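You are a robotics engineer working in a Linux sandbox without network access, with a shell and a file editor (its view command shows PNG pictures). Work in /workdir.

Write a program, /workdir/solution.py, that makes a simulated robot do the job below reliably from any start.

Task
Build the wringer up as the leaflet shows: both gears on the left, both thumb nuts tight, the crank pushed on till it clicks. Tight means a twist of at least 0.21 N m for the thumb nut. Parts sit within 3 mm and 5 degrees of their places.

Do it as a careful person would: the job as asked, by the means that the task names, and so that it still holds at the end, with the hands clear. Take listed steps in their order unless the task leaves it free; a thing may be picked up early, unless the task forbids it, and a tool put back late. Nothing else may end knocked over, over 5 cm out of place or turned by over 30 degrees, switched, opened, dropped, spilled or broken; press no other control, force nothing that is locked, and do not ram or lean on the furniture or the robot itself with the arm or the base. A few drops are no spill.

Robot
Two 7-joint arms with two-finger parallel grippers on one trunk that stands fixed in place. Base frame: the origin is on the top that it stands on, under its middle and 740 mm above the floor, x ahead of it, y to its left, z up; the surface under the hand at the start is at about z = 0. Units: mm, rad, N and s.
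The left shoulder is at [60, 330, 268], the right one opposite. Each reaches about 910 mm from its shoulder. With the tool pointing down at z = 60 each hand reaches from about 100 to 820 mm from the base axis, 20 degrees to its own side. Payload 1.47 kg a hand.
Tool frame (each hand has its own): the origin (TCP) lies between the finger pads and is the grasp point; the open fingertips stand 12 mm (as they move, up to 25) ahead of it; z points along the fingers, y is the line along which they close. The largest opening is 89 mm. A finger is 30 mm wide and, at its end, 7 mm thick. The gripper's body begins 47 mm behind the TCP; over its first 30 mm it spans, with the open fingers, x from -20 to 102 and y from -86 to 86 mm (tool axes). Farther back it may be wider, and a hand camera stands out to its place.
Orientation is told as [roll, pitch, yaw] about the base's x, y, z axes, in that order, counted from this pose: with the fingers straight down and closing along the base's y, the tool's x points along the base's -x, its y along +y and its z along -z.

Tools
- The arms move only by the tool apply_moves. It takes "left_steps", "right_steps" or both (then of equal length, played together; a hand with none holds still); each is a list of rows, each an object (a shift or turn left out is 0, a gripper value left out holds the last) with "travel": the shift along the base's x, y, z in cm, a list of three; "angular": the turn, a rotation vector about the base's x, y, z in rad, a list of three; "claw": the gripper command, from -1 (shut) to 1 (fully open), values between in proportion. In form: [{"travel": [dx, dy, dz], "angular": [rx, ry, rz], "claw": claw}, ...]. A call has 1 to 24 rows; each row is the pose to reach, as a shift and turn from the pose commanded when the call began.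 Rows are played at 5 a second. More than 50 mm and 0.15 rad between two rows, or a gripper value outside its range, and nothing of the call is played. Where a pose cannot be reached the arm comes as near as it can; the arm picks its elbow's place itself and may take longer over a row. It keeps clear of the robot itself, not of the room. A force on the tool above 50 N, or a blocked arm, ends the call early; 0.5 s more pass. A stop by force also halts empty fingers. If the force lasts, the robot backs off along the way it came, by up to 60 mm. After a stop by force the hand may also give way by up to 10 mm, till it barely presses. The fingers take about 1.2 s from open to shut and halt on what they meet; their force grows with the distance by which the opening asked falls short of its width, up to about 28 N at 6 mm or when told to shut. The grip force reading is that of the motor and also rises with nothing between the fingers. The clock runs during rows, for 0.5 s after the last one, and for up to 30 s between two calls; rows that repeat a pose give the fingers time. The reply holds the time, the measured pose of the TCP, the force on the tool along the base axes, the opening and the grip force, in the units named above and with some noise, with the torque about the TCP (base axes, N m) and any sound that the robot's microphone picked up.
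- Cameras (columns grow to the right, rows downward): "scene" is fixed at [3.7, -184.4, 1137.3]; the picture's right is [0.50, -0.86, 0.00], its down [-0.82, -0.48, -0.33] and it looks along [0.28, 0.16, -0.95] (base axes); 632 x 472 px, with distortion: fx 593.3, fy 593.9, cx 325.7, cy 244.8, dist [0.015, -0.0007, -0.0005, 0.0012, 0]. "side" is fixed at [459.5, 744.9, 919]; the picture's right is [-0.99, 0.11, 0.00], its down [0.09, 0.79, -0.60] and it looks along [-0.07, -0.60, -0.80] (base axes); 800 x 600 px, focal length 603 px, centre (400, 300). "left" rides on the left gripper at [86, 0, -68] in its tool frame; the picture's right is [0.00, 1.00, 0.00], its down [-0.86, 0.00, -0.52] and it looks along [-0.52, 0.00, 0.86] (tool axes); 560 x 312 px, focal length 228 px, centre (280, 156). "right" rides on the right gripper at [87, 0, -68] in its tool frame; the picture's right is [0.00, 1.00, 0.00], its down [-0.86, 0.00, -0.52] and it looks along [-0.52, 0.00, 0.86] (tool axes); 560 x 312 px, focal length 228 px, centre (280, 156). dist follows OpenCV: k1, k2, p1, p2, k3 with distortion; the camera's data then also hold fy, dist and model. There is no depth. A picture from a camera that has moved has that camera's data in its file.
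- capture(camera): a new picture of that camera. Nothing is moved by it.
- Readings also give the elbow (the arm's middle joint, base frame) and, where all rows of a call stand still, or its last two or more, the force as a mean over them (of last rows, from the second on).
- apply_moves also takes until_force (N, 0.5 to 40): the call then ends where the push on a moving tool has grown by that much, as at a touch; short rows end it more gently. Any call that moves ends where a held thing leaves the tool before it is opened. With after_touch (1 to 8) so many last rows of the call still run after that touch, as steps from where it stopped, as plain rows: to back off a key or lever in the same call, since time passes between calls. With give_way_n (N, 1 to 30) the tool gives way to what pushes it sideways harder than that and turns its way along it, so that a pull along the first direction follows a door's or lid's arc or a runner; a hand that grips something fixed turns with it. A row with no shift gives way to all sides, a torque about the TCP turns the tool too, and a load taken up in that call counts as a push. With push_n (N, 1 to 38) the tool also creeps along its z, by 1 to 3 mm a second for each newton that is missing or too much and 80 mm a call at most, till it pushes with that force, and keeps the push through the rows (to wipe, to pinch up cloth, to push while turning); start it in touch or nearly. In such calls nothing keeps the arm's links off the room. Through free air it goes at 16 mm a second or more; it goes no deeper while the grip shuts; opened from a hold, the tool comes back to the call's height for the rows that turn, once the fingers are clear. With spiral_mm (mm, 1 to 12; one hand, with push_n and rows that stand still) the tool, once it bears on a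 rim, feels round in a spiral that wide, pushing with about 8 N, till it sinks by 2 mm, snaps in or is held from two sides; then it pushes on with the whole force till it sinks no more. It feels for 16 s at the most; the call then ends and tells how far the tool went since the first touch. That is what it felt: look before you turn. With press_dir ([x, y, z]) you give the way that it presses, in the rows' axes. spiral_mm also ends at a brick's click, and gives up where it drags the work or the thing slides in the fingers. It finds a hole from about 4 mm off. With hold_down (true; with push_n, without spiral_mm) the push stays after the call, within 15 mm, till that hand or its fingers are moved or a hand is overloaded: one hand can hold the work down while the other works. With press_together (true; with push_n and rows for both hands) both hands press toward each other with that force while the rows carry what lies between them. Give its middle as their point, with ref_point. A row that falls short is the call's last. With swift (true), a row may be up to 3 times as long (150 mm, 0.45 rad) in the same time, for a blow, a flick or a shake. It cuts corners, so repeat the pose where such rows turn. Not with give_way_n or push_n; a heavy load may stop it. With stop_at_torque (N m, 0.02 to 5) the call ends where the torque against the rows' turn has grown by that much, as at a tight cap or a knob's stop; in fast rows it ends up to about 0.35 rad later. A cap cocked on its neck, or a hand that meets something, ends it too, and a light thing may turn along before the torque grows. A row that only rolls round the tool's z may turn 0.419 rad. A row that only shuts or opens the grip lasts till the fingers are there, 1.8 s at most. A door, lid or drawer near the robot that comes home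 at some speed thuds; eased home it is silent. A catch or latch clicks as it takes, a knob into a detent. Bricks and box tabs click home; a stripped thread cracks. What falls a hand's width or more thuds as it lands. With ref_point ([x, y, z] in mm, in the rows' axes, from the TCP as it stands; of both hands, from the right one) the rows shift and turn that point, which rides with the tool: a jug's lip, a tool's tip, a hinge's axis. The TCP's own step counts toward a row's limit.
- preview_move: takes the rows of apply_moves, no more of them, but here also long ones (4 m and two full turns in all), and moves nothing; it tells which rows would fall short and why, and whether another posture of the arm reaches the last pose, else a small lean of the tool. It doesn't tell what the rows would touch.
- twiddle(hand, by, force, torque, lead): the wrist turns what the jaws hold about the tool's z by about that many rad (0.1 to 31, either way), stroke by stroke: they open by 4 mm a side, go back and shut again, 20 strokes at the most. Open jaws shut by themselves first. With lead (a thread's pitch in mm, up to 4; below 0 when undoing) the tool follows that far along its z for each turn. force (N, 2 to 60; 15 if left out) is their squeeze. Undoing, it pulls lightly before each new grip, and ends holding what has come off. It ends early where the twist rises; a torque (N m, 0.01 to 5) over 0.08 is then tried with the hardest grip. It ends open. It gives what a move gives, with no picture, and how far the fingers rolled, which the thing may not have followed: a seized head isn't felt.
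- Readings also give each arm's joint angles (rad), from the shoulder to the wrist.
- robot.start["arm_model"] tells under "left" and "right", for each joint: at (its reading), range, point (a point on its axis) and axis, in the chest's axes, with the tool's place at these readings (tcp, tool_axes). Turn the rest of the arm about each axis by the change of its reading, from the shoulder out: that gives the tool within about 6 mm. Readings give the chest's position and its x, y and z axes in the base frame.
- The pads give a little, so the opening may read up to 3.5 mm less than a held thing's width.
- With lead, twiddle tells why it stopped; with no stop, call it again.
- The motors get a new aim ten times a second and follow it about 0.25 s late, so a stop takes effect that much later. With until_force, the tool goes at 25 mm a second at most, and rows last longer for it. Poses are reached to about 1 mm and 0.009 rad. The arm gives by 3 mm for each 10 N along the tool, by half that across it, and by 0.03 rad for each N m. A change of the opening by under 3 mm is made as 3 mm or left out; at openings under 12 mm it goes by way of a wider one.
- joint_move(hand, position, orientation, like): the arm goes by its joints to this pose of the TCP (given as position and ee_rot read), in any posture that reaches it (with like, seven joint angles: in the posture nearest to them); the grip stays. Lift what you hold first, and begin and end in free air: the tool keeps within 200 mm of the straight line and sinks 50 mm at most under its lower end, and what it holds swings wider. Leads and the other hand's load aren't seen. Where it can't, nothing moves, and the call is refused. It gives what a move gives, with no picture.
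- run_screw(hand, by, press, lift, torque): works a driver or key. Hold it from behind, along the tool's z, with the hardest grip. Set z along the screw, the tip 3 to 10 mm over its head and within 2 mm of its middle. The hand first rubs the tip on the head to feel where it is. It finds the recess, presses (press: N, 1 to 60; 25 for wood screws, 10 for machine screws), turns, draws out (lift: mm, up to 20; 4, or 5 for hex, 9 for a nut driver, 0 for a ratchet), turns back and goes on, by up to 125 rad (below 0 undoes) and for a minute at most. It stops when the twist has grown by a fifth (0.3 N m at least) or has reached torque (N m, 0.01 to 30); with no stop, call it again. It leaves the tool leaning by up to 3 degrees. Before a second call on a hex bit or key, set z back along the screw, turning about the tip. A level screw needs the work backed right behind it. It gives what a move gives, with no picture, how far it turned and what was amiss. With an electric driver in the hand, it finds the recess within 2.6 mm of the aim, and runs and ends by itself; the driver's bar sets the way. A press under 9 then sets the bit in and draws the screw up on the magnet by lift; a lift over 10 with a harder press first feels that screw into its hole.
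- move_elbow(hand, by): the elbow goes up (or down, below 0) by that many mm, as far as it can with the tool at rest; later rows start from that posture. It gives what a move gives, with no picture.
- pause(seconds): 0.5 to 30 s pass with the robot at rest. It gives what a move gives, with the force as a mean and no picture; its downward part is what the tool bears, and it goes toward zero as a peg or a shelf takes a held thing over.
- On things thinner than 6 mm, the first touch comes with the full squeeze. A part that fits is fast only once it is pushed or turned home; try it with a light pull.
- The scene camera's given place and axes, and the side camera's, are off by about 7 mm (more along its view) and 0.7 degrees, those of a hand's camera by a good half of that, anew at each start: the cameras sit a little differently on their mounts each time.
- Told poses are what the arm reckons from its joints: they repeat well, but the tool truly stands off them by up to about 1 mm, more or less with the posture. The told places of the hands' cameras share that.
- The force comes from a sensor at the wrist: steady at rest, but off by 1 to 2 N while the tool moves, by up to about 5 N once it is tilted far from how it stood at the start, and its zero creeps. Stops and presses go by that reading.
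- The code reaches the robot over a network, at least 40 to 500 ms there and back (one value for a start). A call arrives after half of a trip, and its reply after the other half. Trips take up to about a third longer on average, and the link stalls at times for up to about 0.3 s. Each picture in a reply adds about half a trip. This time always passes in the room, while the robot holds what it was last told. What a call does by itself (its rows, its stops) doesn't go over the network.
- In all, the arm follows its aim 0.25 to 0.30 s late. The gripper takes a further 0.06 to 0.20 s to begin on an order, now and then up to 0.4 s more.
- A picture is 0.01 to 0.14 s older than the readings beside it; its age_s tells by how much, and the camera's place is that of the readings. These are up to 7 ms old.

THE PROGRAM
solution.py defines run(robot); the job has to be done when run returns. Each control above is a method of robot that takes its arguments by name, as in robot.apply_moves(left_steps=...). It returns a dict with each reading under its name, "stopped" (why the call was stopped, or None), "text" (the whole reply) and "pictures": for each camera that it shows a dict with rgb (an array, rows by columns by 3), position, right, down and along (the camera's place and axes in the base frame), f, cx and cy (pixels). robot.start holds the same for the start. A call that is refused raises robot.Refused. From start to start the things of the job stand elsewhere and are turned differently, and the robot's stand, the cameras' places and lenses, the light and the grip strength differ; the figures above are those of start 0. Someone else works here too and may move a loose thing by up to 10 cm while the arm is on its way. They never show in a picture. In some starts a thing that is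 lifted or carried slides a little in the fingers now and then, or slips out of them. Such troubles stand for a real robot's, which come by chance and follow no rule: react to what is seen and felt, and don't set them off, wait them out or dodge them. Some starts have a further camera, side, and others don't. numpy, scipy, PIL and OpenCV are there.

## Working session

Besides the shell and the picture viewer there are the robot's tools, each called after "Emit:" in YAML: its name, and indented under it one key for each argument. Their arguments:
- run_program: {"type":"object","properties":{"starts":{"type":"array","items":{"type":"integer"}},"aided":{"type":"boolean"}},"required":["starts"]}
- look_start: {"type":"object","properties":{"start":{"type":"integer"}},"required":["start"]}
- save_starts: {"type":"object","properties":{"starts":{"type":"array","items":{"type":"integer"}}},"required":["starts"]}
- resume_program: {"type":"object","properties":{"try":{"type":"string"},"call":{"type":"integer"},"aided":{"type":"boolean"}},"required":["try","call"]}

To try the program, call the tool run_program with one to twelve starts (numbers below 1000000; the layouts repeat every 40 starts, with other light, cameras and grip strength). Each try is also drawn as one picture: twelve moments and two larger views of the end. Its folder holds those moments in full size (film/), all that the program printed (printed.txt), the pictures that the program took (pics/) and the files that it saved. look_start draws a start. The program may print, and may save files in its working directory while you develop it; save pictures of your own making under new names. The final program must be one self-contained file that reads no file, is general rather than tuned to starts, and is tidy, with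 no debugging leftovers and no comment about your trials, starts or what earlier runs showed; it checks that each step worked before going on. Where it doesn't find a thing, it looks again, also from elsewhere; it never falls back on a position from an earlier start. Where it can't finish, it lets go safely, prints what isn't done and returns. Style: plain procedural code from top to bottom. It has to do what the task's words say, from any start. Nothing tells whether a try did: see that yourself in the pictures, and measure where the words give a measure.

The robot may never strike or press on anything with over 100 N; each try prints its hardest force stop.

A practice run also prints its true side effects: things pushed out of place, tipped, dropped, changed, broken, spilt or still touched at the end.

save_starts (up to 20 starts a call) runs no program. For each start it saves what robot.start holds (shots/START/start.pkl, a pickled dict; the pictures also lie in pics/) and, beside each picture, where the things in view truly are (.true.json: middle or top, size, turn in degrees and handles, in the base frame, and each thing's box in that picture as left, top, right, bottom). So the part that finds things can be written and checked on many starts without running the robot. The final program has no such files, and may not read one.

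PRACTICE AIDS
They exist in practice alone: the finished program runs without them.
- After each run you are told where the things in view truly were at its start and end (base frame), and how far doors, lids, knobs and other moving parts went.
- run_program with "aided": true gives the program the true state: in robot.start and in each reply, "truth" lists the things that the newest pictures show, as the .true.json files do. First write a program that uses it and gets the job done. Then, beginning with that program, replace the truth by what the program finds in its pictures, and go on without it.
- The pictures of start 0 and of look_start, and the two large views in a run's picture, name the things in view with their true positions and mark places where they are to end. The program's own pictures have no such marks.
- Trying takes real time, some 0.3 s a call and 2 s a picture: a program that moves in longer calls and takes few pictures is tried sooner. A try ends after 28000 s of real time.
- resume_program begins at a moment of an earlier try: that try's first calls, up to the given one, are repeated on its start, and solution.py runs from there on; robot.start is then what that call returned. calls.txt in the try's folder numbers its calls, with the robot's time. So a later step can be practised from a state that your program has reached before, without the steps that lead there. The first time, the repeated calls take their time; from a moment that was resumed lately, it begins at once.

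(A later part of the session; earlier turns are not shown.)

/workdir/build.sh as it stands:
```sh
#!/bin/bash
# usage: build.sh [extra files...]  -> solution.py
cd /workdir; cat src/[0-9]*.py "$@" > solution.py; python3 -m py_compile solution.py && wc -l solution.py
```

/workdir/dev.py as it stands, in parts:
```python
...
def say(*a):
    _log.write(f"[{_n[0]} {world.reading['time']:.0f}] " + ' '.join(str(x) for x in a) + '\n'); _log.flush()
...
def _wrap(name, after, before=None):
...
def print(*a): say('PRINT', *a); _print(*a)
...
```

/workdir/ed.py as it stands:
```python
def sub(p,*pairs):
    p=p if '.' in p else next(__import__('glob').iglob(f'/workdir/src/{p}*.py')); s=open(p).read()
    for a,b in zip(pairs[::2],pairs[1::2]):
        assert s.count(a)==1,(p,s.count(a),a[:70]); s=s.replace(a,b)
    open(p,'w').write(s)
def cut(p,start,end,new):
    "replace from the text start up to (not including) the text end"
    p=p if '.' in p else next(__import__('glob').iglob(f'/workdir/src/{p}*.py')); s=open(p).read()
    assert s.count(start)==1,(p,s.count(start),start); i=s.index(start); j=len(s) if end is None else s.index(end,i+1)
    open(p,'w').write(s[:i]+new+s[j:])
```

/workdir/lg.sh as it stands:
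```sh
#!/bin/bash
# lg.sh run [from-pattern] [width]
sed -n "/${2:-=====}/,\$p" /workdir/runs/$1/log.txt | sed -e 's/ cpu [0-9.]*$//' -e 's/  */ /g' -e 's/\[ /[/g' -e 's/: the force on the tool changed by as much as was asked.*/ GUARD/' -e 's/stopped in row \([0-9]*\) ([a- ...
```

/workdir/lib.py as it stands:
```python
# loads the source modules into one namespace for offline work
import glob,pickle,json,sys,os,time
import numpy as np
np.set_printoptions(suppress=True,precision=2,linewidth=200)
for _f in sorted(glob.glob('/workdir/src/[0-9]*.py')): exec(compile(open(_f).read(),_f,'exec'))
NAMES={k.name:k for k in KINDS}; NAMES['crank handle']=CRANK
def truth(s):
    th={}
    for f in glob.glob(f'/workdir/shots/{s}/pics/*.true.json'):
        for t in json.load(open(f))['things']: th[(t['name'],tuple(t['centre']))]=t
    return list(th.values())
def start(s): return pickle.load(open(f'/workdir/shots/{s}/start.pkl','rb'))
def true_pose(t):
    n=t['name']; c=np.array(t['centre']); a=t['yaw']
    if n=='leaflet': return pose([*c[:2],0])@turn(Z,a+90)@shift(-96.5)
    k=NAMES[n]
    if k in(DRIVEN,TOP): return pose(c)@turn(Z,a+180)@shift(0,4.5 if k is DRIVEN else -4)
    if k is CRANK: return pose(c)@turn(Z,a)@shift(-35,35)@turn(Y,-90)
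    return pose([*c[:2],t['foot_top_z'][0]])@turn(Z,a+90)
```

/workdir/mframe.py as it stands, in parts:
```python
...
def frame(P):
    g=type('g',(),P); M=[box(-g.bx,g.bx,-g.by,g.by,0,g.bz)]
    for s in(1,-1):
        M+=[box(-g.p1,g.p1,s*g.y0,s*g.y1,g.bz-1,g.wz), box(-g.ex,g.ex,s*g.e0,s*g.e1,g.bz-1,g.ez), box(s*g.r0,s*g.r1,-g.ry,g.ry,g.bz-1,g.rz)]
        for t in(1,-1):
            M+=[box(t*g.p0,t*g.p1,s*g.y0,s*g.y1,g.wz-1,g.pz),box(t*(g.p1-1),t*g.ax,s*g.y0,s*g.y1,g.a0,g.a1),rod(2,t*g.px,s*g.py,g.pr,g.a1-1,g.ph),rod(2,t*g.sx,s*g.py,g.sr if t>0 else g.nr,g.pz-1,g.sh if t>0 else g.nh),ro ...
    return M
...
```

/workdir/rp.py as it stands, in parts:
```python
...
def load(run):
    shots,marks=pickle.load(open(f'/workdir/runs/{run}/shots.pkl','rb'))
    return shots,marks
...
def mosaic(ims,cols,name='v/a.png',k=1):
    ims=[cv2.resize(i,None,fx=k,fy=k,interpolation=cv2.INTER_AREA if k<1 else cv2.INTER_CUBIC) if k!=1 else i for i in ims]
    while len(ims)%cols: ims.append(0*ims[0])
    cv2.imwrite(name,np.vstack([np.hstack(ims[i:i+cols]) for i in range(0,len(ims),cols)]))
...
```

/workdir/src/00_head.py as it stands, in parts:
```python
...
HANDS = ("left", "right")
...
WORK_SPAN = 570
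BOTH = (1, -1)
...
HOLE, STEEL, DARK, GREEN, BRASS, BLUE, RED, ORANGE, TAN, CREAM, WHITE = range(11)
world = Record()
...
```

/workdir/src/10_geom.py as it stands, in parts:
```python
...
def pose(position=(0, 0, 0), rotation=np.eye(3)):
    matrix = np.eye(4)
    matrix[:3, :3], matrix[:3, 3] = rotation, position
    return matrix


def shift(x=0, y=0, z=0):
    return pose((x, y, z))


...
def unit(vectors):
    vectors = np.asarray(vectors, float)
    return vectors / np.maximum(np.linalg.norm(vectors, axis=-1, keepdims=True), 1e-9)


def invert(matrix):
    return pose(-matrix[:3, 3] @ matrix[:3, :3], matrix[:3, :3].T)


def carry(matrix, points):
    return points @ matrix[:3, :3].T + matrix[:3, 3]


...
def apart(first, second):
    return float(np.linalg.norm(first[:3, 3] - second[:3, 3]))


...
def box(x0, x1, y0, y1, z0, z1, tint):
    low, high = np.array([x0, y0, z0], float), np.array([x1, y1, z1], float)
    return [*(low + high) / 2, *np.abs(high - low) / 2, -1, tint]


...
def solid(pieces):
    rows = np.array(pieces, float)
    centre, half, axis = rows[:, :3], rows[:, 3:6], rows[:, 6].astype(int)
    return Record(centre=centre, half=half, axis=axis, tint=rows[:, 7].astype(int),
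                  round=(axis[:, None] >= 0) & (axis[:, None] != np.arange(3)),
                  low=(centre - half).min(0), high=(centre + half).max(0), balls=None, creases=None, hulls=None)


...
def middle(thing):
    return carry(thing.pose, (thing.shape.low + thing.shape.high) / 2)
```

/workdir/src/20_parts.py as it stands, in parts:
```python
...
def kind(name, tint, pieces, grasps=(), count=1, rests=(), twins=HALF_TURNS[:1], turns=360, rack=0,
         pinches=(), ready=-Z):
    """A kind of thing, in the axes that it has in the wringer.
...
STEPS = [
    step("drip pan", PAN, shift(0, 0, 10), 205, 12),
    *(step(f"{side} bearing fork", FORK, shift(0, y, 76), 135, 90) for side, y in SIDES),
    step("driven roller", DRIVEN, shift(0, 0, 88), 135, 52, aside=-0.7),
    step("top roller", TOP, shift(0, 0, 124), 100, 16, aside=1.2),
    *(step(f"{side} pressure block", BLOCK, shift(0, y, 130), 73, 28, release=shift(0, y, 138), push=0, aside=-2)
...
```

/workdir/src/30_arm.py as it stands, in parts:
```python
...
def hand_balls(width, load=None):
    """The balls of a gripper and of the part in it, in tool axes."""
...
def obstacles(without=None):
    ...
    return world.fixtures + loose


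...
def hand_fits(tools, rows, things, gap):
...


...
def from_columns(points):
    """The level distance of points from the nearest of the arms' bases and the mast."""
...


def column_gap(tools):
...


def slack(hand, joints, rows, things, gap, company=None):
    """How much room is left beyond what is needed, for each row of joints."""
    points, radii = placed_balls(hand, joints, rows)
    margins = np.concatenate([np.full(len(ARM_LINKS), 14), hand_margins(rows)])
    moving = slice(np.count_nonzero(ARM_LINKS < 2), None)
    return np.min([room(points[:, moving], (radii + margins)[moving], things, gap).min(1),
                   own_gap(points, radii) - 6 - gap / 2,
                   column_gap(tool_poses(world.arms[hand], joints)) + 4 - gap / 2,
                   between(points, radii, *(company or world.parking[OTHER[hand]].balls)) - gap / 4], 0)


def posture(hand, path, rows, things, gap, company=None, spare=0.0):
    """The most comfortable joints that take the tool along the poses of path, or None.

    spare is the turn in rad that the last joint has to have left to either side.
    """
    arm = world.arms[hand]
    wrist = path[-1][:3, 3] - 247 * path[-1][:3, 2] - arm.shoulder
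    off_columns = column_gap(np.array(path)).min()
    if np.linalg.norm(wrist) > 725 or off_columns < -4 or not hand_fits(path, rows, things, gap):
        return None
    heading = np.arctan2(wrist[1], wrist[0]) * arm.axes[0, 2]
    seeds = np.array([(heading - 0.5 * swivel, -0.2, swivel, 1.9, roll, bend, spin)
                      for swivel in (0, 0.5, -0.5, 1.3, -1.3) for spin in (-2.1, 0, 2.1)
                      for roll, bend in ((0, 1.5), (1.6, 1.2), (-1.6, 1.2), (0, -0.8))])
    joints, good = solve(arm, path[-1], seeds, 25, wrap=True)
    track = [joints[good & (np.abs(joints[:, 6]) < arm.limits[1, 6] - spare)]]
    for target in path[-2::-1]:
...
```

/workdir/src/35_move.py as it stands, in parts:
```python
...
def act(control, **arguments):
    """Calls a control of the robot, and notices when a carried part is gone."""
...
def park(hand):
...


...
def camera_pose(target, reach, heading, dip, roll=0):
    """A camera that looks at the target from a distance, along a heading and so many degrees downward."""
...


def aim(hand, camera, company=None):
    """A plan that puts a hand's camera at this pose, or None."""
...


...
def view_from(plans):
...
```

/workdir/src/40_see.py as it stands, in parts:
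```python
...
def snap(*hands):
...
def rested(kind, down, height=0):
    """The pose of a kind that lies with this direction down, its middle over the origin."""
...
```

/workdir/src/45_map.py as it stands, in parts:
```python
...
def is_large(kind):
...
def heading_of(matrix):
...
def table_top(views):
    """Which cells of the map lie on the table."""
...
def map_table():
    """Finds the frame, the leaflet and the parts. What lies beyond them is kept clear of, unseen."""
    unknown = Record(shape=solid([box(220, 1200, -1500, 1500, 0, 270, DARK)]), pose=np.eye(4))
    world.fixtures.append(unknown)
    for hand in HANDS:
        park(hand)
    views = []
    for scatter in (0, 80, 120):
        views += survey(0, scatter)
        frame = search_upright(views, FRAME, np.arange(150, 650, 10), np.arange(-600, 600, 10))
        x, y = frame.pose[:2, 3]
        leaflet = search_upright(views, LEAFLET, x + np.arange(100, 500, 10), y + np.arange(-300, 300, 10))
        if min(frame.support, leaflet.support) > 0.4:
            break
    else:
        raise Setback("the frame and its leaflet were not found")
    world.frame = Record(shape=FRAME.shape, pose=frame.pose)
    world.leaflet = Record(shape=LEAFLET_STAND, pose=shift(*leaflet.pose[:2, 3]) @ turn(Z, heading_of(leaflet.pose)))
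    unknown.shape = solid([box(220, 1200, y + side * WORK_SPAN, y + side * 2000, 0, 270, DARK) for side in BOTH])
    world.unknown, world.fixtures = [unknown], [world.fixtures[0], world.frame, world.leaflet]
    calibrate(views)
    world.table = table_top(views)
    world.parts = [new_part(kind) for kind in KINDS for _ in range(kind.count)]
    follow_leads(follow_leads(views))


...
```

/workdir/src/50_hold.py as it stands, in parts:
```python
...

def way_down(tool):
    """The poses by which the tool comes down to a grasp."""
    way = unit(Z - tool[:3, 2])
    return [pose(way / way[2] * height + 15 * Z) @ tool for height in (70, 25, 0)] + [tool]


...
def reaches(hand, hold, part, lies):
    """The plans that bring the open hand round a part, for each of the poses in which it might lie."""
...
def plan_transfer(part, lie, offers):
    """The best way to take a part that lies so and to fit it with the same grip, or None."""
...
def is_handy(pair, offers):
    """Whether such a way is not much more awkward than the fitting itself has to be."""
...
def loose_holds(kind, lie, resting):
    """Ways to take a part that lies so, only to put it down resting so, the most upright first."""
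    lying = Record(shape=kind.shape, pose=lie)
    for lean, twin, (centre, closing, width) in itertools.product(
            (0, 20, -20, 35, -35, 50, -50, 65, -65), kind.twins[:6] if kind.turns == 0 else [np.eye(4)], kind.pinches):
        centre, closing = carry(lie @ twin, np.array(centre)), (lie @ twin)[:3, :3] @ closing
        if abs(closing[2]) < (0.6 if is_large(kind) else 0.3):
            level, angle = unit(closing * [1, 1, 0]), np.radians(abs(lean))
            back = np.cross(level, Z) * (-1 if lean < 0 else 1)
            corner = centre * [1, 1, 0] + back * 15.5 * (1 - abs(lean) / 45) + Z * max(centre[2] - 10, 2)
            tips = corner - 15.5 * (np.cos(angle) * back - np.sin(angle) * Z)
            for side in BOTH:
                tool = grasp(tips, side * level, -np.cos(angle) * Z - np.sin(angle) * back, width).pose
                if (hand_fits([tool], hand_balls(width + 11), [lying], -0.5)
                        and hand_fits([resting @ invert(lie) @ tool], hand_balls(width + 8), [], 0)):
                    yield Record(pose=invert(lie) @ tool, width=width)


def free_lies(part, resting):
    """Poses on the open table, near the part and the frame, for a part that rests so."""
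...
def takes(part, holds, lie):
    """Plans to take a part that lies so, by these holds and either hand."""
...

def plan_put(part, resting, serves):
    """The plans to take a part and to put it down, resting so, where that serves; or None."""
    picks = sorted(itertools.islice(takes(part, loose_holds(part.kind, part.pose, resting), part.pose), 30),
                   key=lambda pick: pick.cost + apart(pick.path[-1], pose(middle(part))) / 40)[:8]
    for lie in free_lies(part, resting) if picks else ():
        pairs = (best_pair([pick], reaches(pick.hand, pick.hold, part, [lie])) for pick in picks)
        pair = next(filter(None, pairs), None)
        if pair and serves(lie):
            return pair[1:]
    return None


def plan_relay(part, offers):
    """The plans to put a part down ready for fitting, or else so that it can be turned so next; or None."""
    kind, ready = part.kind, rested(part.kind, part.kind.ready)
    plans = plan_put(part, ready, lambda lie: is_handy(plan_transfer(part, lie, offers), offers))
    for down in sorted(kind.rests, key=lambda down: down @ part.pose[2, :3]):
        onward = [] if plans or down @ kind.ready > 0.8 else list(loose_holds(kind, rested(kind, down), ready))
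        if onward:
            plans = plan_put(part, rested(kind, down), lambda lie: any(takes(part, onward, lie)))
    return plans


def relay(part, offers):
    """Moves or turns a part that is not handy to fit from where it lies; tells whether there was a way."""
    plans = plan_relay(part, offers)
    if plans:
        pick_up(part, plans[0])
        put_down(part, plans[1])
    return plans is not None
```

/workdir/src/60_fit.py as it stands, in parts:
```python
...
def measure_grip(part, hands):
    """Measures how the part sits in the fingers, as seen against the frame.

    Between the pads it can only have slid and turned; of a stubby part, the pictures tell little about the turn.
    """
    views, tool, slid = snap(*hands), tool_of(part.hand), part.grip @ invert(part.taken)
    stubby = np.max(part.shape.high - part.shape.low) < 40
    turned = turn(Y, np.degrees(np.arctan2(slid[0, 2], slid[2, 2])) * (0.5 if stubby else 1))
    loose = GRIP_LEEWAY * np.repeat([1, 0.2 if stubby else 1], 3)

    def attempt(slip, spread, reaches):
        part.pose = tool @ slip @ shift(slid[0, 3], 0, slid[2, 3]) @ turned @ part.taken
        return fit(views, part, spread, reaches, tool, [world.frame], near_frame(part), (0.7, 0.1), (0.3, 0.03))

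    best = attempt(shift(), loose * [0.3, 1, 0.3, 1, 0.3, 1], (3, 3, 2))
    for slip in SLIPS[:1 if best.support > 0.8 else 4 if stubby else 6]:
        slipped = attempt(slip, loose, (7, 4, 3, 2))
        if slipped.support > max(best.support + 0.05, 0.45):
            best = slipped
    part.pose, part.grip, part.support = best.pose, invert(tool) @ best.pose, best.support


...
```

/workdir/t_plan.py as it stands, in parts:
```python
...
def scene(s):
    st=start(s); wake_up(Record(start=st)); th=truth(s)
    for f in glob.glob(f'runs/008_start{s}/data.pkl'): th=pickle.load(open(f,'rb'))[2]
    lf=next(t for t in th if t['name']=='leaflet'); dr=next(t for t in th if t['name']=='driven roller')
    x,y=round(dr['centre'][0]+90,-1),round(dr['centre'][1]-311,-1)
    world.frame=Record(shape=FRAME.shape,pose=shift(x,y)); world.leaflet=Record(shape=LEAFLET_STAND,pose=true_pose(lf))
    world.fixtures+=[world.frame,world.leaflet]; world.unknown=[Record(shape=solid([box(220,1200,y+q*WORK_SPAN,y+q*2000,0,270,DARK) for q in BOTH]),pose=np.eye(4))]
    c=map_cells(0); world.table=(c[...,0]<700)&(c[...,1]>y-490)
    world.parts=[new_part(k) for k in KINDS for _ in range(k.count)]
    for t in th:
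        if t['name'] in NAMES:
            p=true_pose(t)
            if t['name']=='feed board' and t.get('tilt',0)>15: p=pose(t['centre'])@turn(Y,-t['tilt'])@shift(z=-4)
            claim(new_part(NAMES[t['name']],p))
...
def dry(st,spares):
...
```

```bash
cd /workdir; cat > t_x.py <<'E'
from t_plan import *
for s,idx in ((16,6),(27,8),(34,11),(9,6),(20,8),(30,2),(30,6),(27,13)):
    scene(s)
    for st in STEPS[:idx]:
        spares=[p for p in world.parts if p.kind is st.kind and not p.fitted and p.sure]
        p,o=dry(st,spares); p.fitted=True; p.pose=world.frame.pose@st.seat
    st=STEPS[idx]; p=next(p for p in world.parts if p.kind is st.kind and not p.fitted)
    m=middle(p); print(s,st.name,m,'from col',from_columns(m).round(),'bearing',np.degrees(np.arctan2(m[1]+330,m[0]-60)).round(),'heading',heading_of(p.pose).round(),
      [(q.kind.name[-6:],(middle(q)-m)[:2].round().tolist()) for q in world.parts if q is not p and q.sure and apart(q.pose,p.pose)<110])
    ready=rested(p.kind,p.kind.ready); res={}
    for h in loose_holds(p.kind,p.pose,ready):
        tool=p.pose@h.pose; ln=round(np.degrees(np.arccos(min(-tool[2,2],1)))); path=way_down(tool)
        g=column_gap(np.array(path)).min(); f=hand_fits(path,hand_balls(h.width+8),obstacles(p)+world.racks+world.unknown,0)
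        if g>-12: res.setdefault(ln,[]).append(f"{g:.0f}{'' if f else 'X'}"+''.join(hand[0] for hand in HANDS if reaches(hand,h,p,[p.pose])))
    for k,v in res.items(): print('   ',k,' '.join(v))
E
OMP_NUM_THREADS=1 python3 t_x.py
```

```text
16 right pressure block [ 142. -396.   11.] from col 105.0 bearing -39.0 heading -53.0 [('mb nut', [74.0, 8.0])]
    20 7
    35 -4 11X -10 -10
    50 15X -8
    65 18X -6
27 right spring [  69. -247.    9.] from col 83.0 bearing 84.0 heading -147.0 []
    20 -12
    35 -8
    50 -9 -4
    65 -5 -1X -12X
34 right thumb nut [ 122.  -399.     6.5] from col 93.0 bearing -48.0 heading 75.0 []
    20 -9 -1 -11
    35 -5 3X -8 -12
    50 -2 6X -4
    65 -10 2 10X -1
9 right pressure block [  28. -199.   11.] from col 135.0 bearing 104.0 heading -8.0 []
    0 -1 -1 10
    20 19 19 -0r -1r
    35 21r 21r 10
    50 23r -10X
    65 -8 25r
20 right spring [ 83. -32.   9.] from col 89.0 bearing 86.0 heading -154.0 []
    20 -8 -9
    35 -4 -6
    50 -11 -0lr -2X
    65 -8 3lr 2X -10X
30 right bearing fork [  35. -215.   25.] from col 118.0 bearing 102.0 heading -84.0 []
    0 -9
    20 -11 -11 4r
    35 -2 -2r 8
    50 -1r -1r -5X -4l -4l
    65 0r -3lr
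30 right pressure block [ 97. -41.  11.] from col 105.0 bearing 83.0 heading 19.0 []
    0 -12X -10X -10X
    20 -11X -2X -5X -4
    35 1X 1X -1l -1l
    50 4X 2l
    65 7X 4l
27 far feed board [330. 422.  14.] from col 285.0 bearing 70.0 heading -0.0 []
```

```bash
cd /workdir; ./lg.sh 013_start27 "===== near feed" 170 | sed -n '1,32p'; cat > t_x.py <<'E'
from t_plan import *
import collections
for s in range(40):
    th=truth(s)
    for f in glob.glob(f'runs/008_start{s}/data.pkl'): th=pickle.load(open(f,'rb'))[2]
    dr=next((t for t in th if t['name']=='driven roller'),None)
    if not dr: continue
    y=round(dr['centre'][1]-311,-1)
    o=[(t['name'][:9],int(t['centre'][0]),int(t['centre'][1]-y),int(t['foot_top_z'][1])) for t in th if t['name'] not in NAMES and t['name']!='leaflet']
    ys=[t['centre'][1]-y for t in th if t['name'] in NAMES]
    print(s,y,(min(ys),max(ys)),o)
E
OMP_NUM_THREADS=1 python3 t_x.py | cut -c1-220
```

```text
[816 2150] ===== near feed board
[827 2173] pick_up feed board left sup 0.99 moved [0.5 -0.6 0.4] width 42.0 cost 0.2 lean 0
[830 2188] post_watcher ['right', 'left'] cam [-79. -195. 321.]
[833 2189] mg 2 sup 0.92 change [0.6 -0.3 -0.4 0.5 -0.8 -0. ] at [-82.8 -0.3 155.8 0.4 -25.3 -0.1] ERR [0.3 -0.2 0.8] yaw -90.0 tilt 25
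[838 2195] mg 2 sup 0.93 change [0.4 -0.1 -0.2 0.1 -0.2 -0.1] at [-60.5 -0.3 106.5 -0.2 -24.5 0. ] ERR [0.5 -0.1 0.5] yaw -90.0 tilt 24
[840 2198] insert at [-57. 0.5 97.3 0.2 -24.5 0.1] F [-0.6, 0.1, -0.4]
[846 2204] inspect [0.4 0.2 -0.1] [0.1 0.1 -0.3] sup 0.91 ERR [0.2 0.4 0.3] yaw -90.0 tilt 0
[846 2204] ===== far feed board
[846 2204] plan_relay False
[846 2204] PRINT far feed board: the feed board can't be taken where it lies
[846 2204] ===== far feed board
[846 2204] route none
[846 2204] route none
[856 2239] identify 1 views at [330. 420.3]: feed board 0.99 [330.1 422.3 13.5] up [-0.5 0. 0.8]
[856 2239] find_again feed board
[856 2239] plan_relay True
[866 2257] pick_up feed board left sup 0.99 moved [-0. 0.5 0.1] width 39.6 cost 6.6 lean 35
[870 2272] am left [354.0, 300.6, 32.7] [0.5, 0.8, 0.9] 39.6 | row 6 GUARD
[878 2292] identify 1 views at [349.4 300.5]: feed board 0.99 [349.8 300.9 3.9] up [-0. 0. 1.]
[878 2292] put_down feed board at [354.3 300.3 33.5]
[888 2309] pick_up feed board right sup 0.99 moved [-0.1 -0.1 0.4] width 42.0 cost 1.3 lean 2
[892 2328] post_watcher ['left', 'right'] cam [-134. -64. 336.]
[895 2330] mg 2 sup 0.98 change [0. -0.5 -0.8 0.1 0.7 0. ] at [83.8 -0.1 155.8 0.3 25.3 0.1] ERR [0.3 -1.1 -0.3] yaw 90.0 tilt 25
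[900 2336] mg 2 sup 0.97 change [0.1 0.1 -0.1 -0. -0.1 0. ] at [61.4 0.3 106.7 -0.2 24.1 -0.1] ERR [-0.2 -0.7 -0.4] yaw 90.0 tilt 24
[902 2339] insert at [57.7 -0.4 97.7 0.1 24.5 0. ] F [2.9, 0.3, -0.2]
[908 2345] inspect [0.1 -0.4 -0.8] [0.1 -0.7 -0.1] sup 0.96 ERR [-0.2 -0.4 -0.5] yaw 90.0 tilt 0
[908 2345] ===== crank
[908 2345] plan_relay True
[919 2368] pick_up crank left sup 0.70 moved [0.2 -0.7 0.5] width 24.0 cost 0.6 lean 20
[922 2375] joint_move left [393.6, 288.4, 114.7] [-0.3, 1.0, 0.3] 0.0 | heard: thud / stopped (left hand): the held thing left the tool; the commanded pose is now the mea
[922 2377] PRINT crank: the crank left the left hand
[922 2377] ===== crank
0 50.0 (-444.0, 341.0) []
1 50.0 (-449.0, 333.0) []
2 50.0 (-464.0, 330.0) []
3 -100.0 (-364.0, 356.0) []
4 -250.0 (-428.0, 386.0) []
5 -250.0 (-437.0, 326.0) []
6 50.0 (-483.0, 326.0) []
7 0.0 (-403.0, 325.0) []
8 -250.0 (-432.0, 377.0) []
9 100.0 (-407.0, 328.0) []
10 -50.0 (-435.0, 342.0) []
11 50.0 (-462.0, 329.0) []
12 50.0 (-368.0, 384.0) []
13 100.0 (-468.0, 324.0) []
14 50.0 (-454.0, 333.0) []
15 50.0 (-405.0, 369.0) []
16 50.0 (-446.0, 333.0) []
17 50.0 (-412.0, 329.0) []
18 50.0 (-452.0, 327.0) []
19 0.0 (-430.0, 362.0) []
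20 100.0 (-430.0, 363.0) []
21 -50.0 (-453.0, 331.0) []
22 50.0 (-412.0, 325.0) []
23 -250.0 (-443.0, 322.0) []
24 50.0 (-467.0, 351.0) []
25 -250.0 (-396.0, 329.0) []
26 50.0 (-449.0, 367.0) []
27 100.0 (-454.0, 362.0) []
28 -250.0 (-463.0, 368.0) []
29 50.0 (-430.0, 329.0) []
30 100.0 (-483.0, 339.0) []
31 50.0 (-375.0, 350.0) []
32 -250.0 (-459.0, 325.0) []
33 -50.0 (-369.0, 366.0) []
34 50.0 (-449.0, 355.0) []
35 100.0 (-475.0, 321.0) []
36 100.0 (-377.0, 352.0) []
37 50.0 (-444.0, 332.0) []
38 -350.0 (-447.0, 369.0) []
39 50.0 (-344.0, 319.0) []
```

```bash
cd /workdir; cat > t_x.py <<'E'
from rp import *
ims=[]
for s in (2,4,9,13,16,20,28,30,33,34,38,39):
    p=start(s)['pictures']['scene']; im=cv2.resize(p['rgb'][...,::-1],(480,360)); cv2.putText(im,str(s),(5,25),0,.8,(0,255,255),2); ims.append(im)
mosaic(ims,4)
E
python3 t_x.py; grep -l -i "hopper" shots/*/pics/*.json | head
```

```text
(no output)
```

View /workdir/v/a.png

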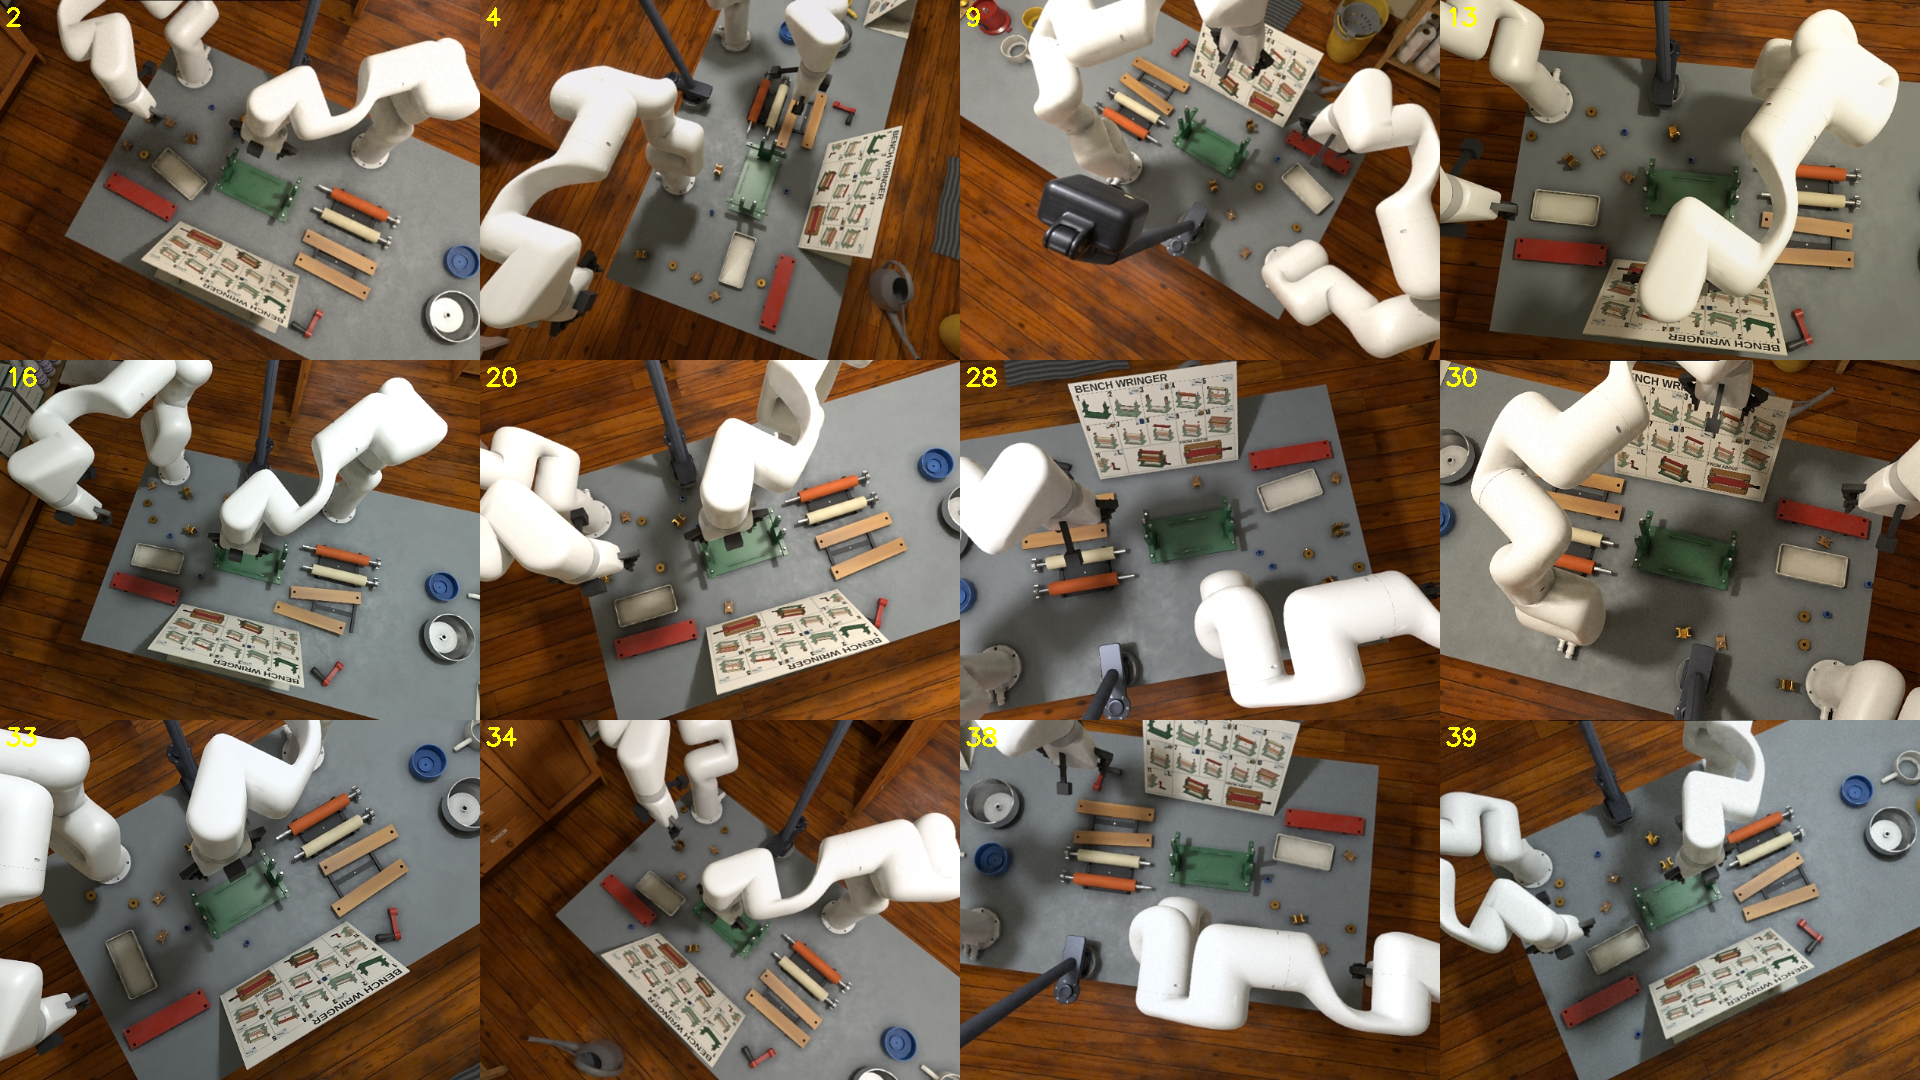

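```bash
cd /workdir; cat > e.py <<'E'
from ed import *
sub('45','''    unknown.shape = solid([box(220, 1200, y + side * WORK_SPAN, y + side * 2000, 0, 270, DARK) for side in BOTH])
    world.unknown, world.fixtures = [unknown], [world.fixtures[0], world.frame, world.leaflet]
''','''    world.unknown = [Record(shape=solid([box(220, 1200, side * WORK_SPAN, side * 2000, 0, 270, DARK)]), pose=shift(y=y))
                     for side in BOTH]
    world.fixtures = [world.fixtures[0], world.frame, world.leaflet]
''',
'''    world.table = table_top(views)
''','''    world.table = table_top(views)
    world.unknown = [zone for zone, rim in zip(world.unknown, (-8, 8)) if world.table[:, rim].any()]
''',
'''    unknown = Record(shape=solid([box(220, 1200, -1500, 1500, 0, 270, DARK)]), pose=np.eye(4))
    world.fixtures.append(unknown)
''','''    world.unknown = [Record(shape=solid([box(220, 1200, -1500, 1500, 0, 270, DARK)]), pose=np.eye(4))]
''',
'''    world.fixtures = [world.fixtures[0], world.frame, world.leaflet]
''','''    world.fixtures += [world.frame, world.leaflet]
''')
sub('30','off_columns < -4','off_columns < -10','joints)) + 4 - gap / 2','joints)) + 10 - gap')
sub('50','''    for lean, twin, (centre, closing, width) in itertools.product(
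            (0, 20, -20, 35, -35, 50, -50, 65, -65), kind.twins[:6] if kind.turns == 0 else [np.eye(4)], kind.pinches):
''','''    for (lean, behind), way, twin, (centre, closing, width) in itertools.product(
            LEANS, BOTH, kind.twins[:6] if kind.turns == 0 else [np.eye(4)], kind.pinches):
''',
'''        if abs(closing[2]) < (0.6 if is_large(kind) else 0.3):
            level, angle = unit(closing * [1, 1, 0]), np.radians(abs(lean))
            back = np.cross(level, Z) * (-1 if lean < 0 else 1)
            corner = centre * [1, 1, 0] + back * 15.5 * (1 - abs(lean) / 45) + Z''','''        if abs(closing[2]) < (0.6 if is_large(kind) else 0.3) and (lean or way > 0):
            level, angle = unit(closing * [1, 1, 0]), np.radians(lean)
            back = np.cross(level, Z) * way
            corner = centre * [1, 1, 0] + back * behind + Z''',
'''def way_down(tool):''','''# The tool's lean in degrees, and how far the fingertips' lower corner then stands behind what they pinch.
LEANS = (0, 15.5), (20, 8.6), (35, 3.4), (50, -1.7), (65, -6.9), (12, 22), (27, 15), (42, 6)


def way_down(tool):''')
cut('50','def plan_put(','def relay(','''def plan_put(part, resting, serves):
    """The plans to take a part by the easiest hold and to put it down, resting so, where that serves; or None."""
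    picks = sorted(takes(part, loose_holds(part.kind, part.pose, resting), part.pose),
                   key=lambda pick: pick.cost + apart(pick.path[-1], pose(middle(part))) / 40)[:12]
    lies, useless = list(free_lies(part, resting)) if picks else [], set()
    for pick, index in itertools.product(picks, range(len(lies))):
        puts = [] if index in useless else reaches(pick.hand, pick.hold, part, [lies[index]])
        if puts and puts[0].cost < pick.cost + 8:
            if serves(lies[index]):
                return pick, puts[0]
            useless.add(index)
    return None


def plan_relay(part, offers):
    """The plans to put a part down ready for fitting, or else so that it can be turned so next; or None."""
    kind, lying, ready = part.kind, -part.pose[2, :3], rested(part.kind, part.kind.ready)
    resting = rested(kind, lying) if lying @ kind.ready > 0.8 else ready
    plans = plan_put(part, resting,
                     lambda lie: is_handy(plan_transfer(part, lie @ invert(resting) @ ready, offers), offers))
    for down in sorted(kind.rests, key=lambda down: -down @ lying):
        onward = [] if plans or down @ kind.ready > 0.8 else list(loose_holds(kind, rested(kind, down), ready))
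        if onward:
            plans = plan_put(part, rested(kind, down), lambda lie: any(takes(part, onward, lie)))
    return plans


''')
sub('/workdir/t_plan.py','for q in BOTH]','for q in (1,)]')
E
python3 e.py; grep -n "obstacles()" src/45_map.py src/35_move.py | head -20; export OMP_NUM_THREADS=1 OPENBLAS_NUM_THREADS=1; (timeout 560 python3 t_plan.py 0 3 5 9 10 12 13 16 20 21 23 26 > o1.txt 2>&1 &  timeout 560 python3 t_plan.py 27 29 30 34 35 36 37 38 39 8 > o2.txt 2>&1; wait); cat o1.txt o2.txt | cut -c1-260
```

```text
src/45_map.py:32:        weight = cv2.remap(open_ground(view, obstacles()).astype(np.float32), pixels, None, cv2.INTER_LINEAR)
src/45_map.py:92:        free, slide = open_ground(view, obstacles()), 38 if is_large(kind) else 22
src/35_move.py:101:    return posture(hand, [tool], hand_balls(WIDE_OPEN), obstacles() + world.unknown + [CLUTTER], TRANSIT_GAP, company)
0 [340.  50.] l0.6 l0.4 r0.4 r1.0 l1.0 r0.6 r1.8 l0.4 l0.5 r0.6 l0.5(g15) Rl[0.6 g20]12/12>l0.4:9s l2.5 l1.7 Rl[0.5 g99]12/12>Rl[1.7 g99]20/70>r6.2 24
3 [ 290. -100.] r0.7 l0.8 r4.8 r0.6 r0.6 l0.8 r4.8 l0.5 l1.1(g13) r0.6 r4.5 Rr[0.8 g85]35/35>l1.3:8s l1.9 r1.6 Rl[0.5 g99]12/12>Rl[0.4 g99]20/70>r5.8:11s 32
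5 [ 340. -250.] r0.6 r0.6 r4.8 l1.0 l0.7 r3.1 Rr[2.5 g50]65/65>r5.1 r0.8 r1.7 r0.7 r0.6 r1.7 l1.8 r1.5 Rl[0.6 g99]12/12>Rl[1.7 g99]20/70>r8.4 15
9 [290. 100.] l0.7 r0.6 r0.5 l4.3 l1.1 l2.0 Rr[3.0 g25]65/65>l0.5:8s r0.5 r0.4 r0.6 l0.4 l0.6 l4.6 l2.2 Rl[0.5 g99]12/12>Rl[1.5 g99]12/78>r4.7 27
10 [340. -50.] r0.6 r0.7 l0.8 r0.5 r0.6 l0.8 l2.1 r1.9 Rr[3.8 g13]65/65>l0.5 r0.6 l0.5 r0.4 l1.9 l1.7 Rl[0.1 g99]0/0>Rl[1.7 g99]20/70>r6.7 18
12 [340.  50.] r0.7 l0.5 r0.8 r1.0 l1.0 l0.5 l0.9 r0.5 r0.4 r0.6 l0.5 Rl[2.2 g12]27/27>l0.4:8s l2.5 l1.7 Rl[0.1 g99]0/0>Rr[0.6 g99]12/78>r8.0 21
13 [290. 100.] r0.5 r2.1 l0.8 l4.3 l1.1 l1.7 l2.1 r0.7 l0.5 r0.6 Rl[0.7 g16]12/12>l0.4:20s Rl[1.0 g13]12/12>l0.4 l4.6 l2.2 Rl[0.5 g99]12/12>Rl[0.5 g99]20/70>r5.9:14s 52
16 [340.  50.] r0.5 l0.6 l2.2 r1.0 l1.0 l0.8 Rr[2.7 g15]50/50>l0.6 l0.5 l0.5 r0.6 l0.6 Rl[0.4 g15]12/12>l0.4 l2.4 l2.1 Rl[0.1 g99]0/0>Rl[0.4 g99]20/70>r5.6:11s 32
20 [290. 100.] r0.5 l1.7 l0.7 l4.3 l1.1 r0.7 Rl[1.5 g21]27/27>l0.5 r1.0(g14) Rl[6.6 g3]27/27>r0.5:9s r0.6 l0.4 l0.5 l4.6 l3.2 Rl[0.4 g99]12/12>Rl[0.4 g99]12/78>r4.9 31
21 [340. -50.] r0.7 l0.7 r1.7 r0.5 r0.6 l0.7 Rr[2.6 g17]50/50>l0.6 l0.5 r1.7 r0.6 l0.5 r2.7 l2.0 l1.7 Rl[0.5 g99]12/12>Rl[1.7 g99]20/70>r6.7 20
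23 [ 340. -250.] r0.6 r0.3 r1.6 l1.0 l0.7 r1.7 Rr[2.4 g54]42/42>r4.4 r0.6 r1.5 r0.7 r0.6 r2.7 l1.8 r1.5 Rl[0.6 g99]12/12>Rl[0.3 g99]12/78>r8.4 12
26 [340.  50.] l0.6 l0.5 l0.7 r1.0 l1.0 l0.8 Rl[0.7 g18]20/20>r1.4 l0.5 l2.0 r0.6 r0.4 r0.4 l2.4 l1.7 Rl[0.4 g99]12/12>Rl[0.3 g99]12/78>r4.9(g16) 19
27 [290. 100.] l0.8 r0.8 l0.7 l4.3 l1.1 l2.2 Rl[0.7 g16]12/12>l0.6 r0.8 Rl[9.3 g-2]27/27>l0.5:10s r0.6 l0.5 l0.4 l4.6 Rl[0.2 g99]0/0>Rl[0.5 g99]12/12>Rr[0.6 g99]20/20>FAIL(far feed board) Rl[0.4 g99]12/12>Rl[1.5 g99]12/78>r4.7 51
29 [340.  50.] r0.6 l3.1(g12) Rl[0.3 g99]12/12>r0.4 r1.0 l1.0 l1.8 Rr[0.3 g84]0/0>r0.8 l0.5 l0.5 r0.6 l0.5(g15) Rl[0.4 g40]12/12>l0.4:8s l2.5 l1.7 Rl[0.2 g99]0/0>Rl[0.3 g99]12/78>r4.9(g16) 33
30 [290. 100.] l0.6 Rr[0.8 g14]12/12>r0.7 Rr[9.7 g4]20/20>l0.6:8s l4.3 l1.1 r3.4 Rl[5.7 g4]27/27>r0.7 l1.6 r1.7 r0.6 l0.5 Rl[0.6 g19]12/12>l0.4:10s l4.6 l2.2 Rl[0.2 g99]0/0>Rl[0.4 g99]12/78>r4.9 41
34 [340.  50.] r0.5 l0.4 l0.7 r1.0 l1.0 l0.6 l1.0 l0.4 r0.4 r0.6 Rl[0.7 g20]12/12>l0.4:15s Rr[5.5 g10]65/65>l0.3 l2.5 l1.7 Rl[0.1 g99]0/0>Rl[0.3 g99]12/78>r4.9(g16) 37
35 [290. 100.] r0.5 r2.0 l1.8(g12) l4.3 l1.1 r0.6 r5.1 r0.6 r0.5 r0.6 l0.4 r4.6 l4.6 l2.2 Rl[0.2 g99]0/0>Rl[0.5 g99]20/70>r8.7(g6):14s 27
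36 [340. 100.] l0.5 l1.7 Rl[0.7 g21]12/12>l0.5 l3.4 l0.9 r0.8 l4.8(g11) l0.5 r0.5 r0.5 r0.4 l0.4 l4.3 l2.7 Rl[0.1 g99]0/0>Rl[0.5 g99]20/70>r6.2:10s 28
37 [340.  50.] r0.6 l0.5 l2.3 r1.0 l1.0 l0.5 Rl[1.5 g99]12/12>r2.2 l0.5(g18) r0.5 r0.6 l0.4 l0.5 l2.5 l1.7 Rl[0.5 g99]12/12>Rl[0.3 g99]12/78>r4.9(g16):9s 26
38 [ 340. -350.] r1.8 r1.0 r0.6 r1.1 r1.1 r0.6 r0.8 r1.6 Rr[2.6 g15]50/50>r4.4 r0.6 r0.6 r2.4 l2.3 r1.6 Rr[0.2 g99]0/0>Rr[0.6 g99]12/78>r4.6 19
39 [340.  50.] r0.5 r0.7 r0.6 r1.0 l1.0 l0.5 l0.8 r0.5 l1.0 r0.6 l0.5 Rl[1.1 g16]27/27>l0.4 l2.4 l1.6 Rl[0.2 g99]0/0>Rl[0.3 g99]12/78>r4.9(g16) 32
8 [ 340. -250.] r3.9 r0.9 r4.8 l1.0 l0.7 r1.9 r3.9 r0.4 r0.2 r0.7 r0.5 r0.3 l1.8 r1.5 Rl[0.4 g99]12/78>r8.4 10
```

```bash
cd /workdir; cat > e.py <<'E'
from ed import *
sub('50','''# The tool's lean in degrees, and how far the fingertips' lower corner then stands behind what they pinch.
LEANS = (0, 15.5), (20, 8.6), (35, 3.4), (50, -1.7), (65, -6.9), (12, 22), (27, 15), (42, 6)''',
'''# The tool's lean in degrees, how far the fingertips' lower corner then stands behind what they pinch, and a price.
LEANS = ((0, 15.5, 0), (20, 8.6, 0), (35, 3.4, 0), (50, -1.7, 0), (65, -6.9, 0),
         (12, 22, 1.5), (27, 15, 1.5), (42, 6, 1.5))''',
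'for (lean, behind), way,','for (lean, behind, price), way,',
'''                    yield Record(pose=invert(lie) @ tool, width=width)''',
'''                    yield Record(pose=invert(lie) @ tool, width=width,
                                 price=price + np.linalg.norm(centre - middle(lying)) / 40)''',
'pick.cost + apart(pick.path[-1], pose(middle(part))) / 40)','pick.cost + pick.hold.price)')
E
python3 e.py; cat >> dev.py <<'E'
def _retighten(r, m, hand):
    if r:
        x = act("twiddle", hand=hand, by=2.0, lead=1.25, torque=0.3)
    return f'{r}'
_wrap('tighten', _retighten)
def _tilts(tag):
    snap(*HANDS)
    th = {(t['name'], tuple(t['centre'])): t for s in _shots[-2:] for t in s[4] or []}
    f = np.round(world.frame.pose[:3, 3], -1)
    say('TILTS', tag, [(n.split()[-2 if 'roller' in n or 'crank' in n else -1][:6], (np.array(c) - f).astype(int).tolist(), t.get('tilt')) for (n, c), t in sorted(th.items()) if n.startswith(('pressure', 'driven', 'top roller', 'crank'))])
_wrap('push_on', lambda r, m, *a: _tilts('after') or 'ok', lambda *a: _tilts('before'))
def _final():
    for k in range(2):
        target = carry(world.frame.pose, np.array([0, (110, -110)[k], 148.]))
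        h = HANDS[k]; plans = [p for reach in (150, 190) for dip in (5, 15, 30) for roll in (0, 180) for hd in (0, 15, -15) if (p := aim(h, camera_pose(target, reach, (-90, 90)[k] + hd, dip, roll)))]
        view_from(plans); _tilts('end ' + h); park(h)
_retire = retire
def retire(hand):
    _retire(hand)
    if hand == 'right' and all(p.fitted for p in world.parts) and world.parts: _final()
E
OMP_NUM_THREADS=1 timeout 300 python3 t_plan.py 0 27 | cut -c1-250; ./build.sh dev.py; free -g | head -2
```

```text
0 [340.  50.] l0.6 l0.4 r0.4 r1.0 l1.0 r0.6 r1.8 l0.4 l0.5 r0.6 l0.5(g15) Rl[0.8 g23]20/20>l0.4:9s l2.5 l1.7 Rl[0.7 g99]20/20>Rl[1.7 g99]20/70>r6.2 25
27 [290. 100.] l0.8 r0.8 l0.7 l4.3 l1.1 l2.2 Rl[0.9 g16]20/20>l0.6 r0.8 Rl[9.3 g-2]27/27>l0.5:10s r0.6 l0.5 l0.4 l4.6 Rl[0.2 g99]0/0>Rl[0.7 g99]20/20>Rr[0.6 g99]20/20>FAIL(far feed board) Rl[0.7 g99]20/20>Rl[3.5 g99]20/70>r5.9 47
1981 solution.py
               total        used        free      shared  buff/cache   available
Mem:               3           0           3           0           0           3
```

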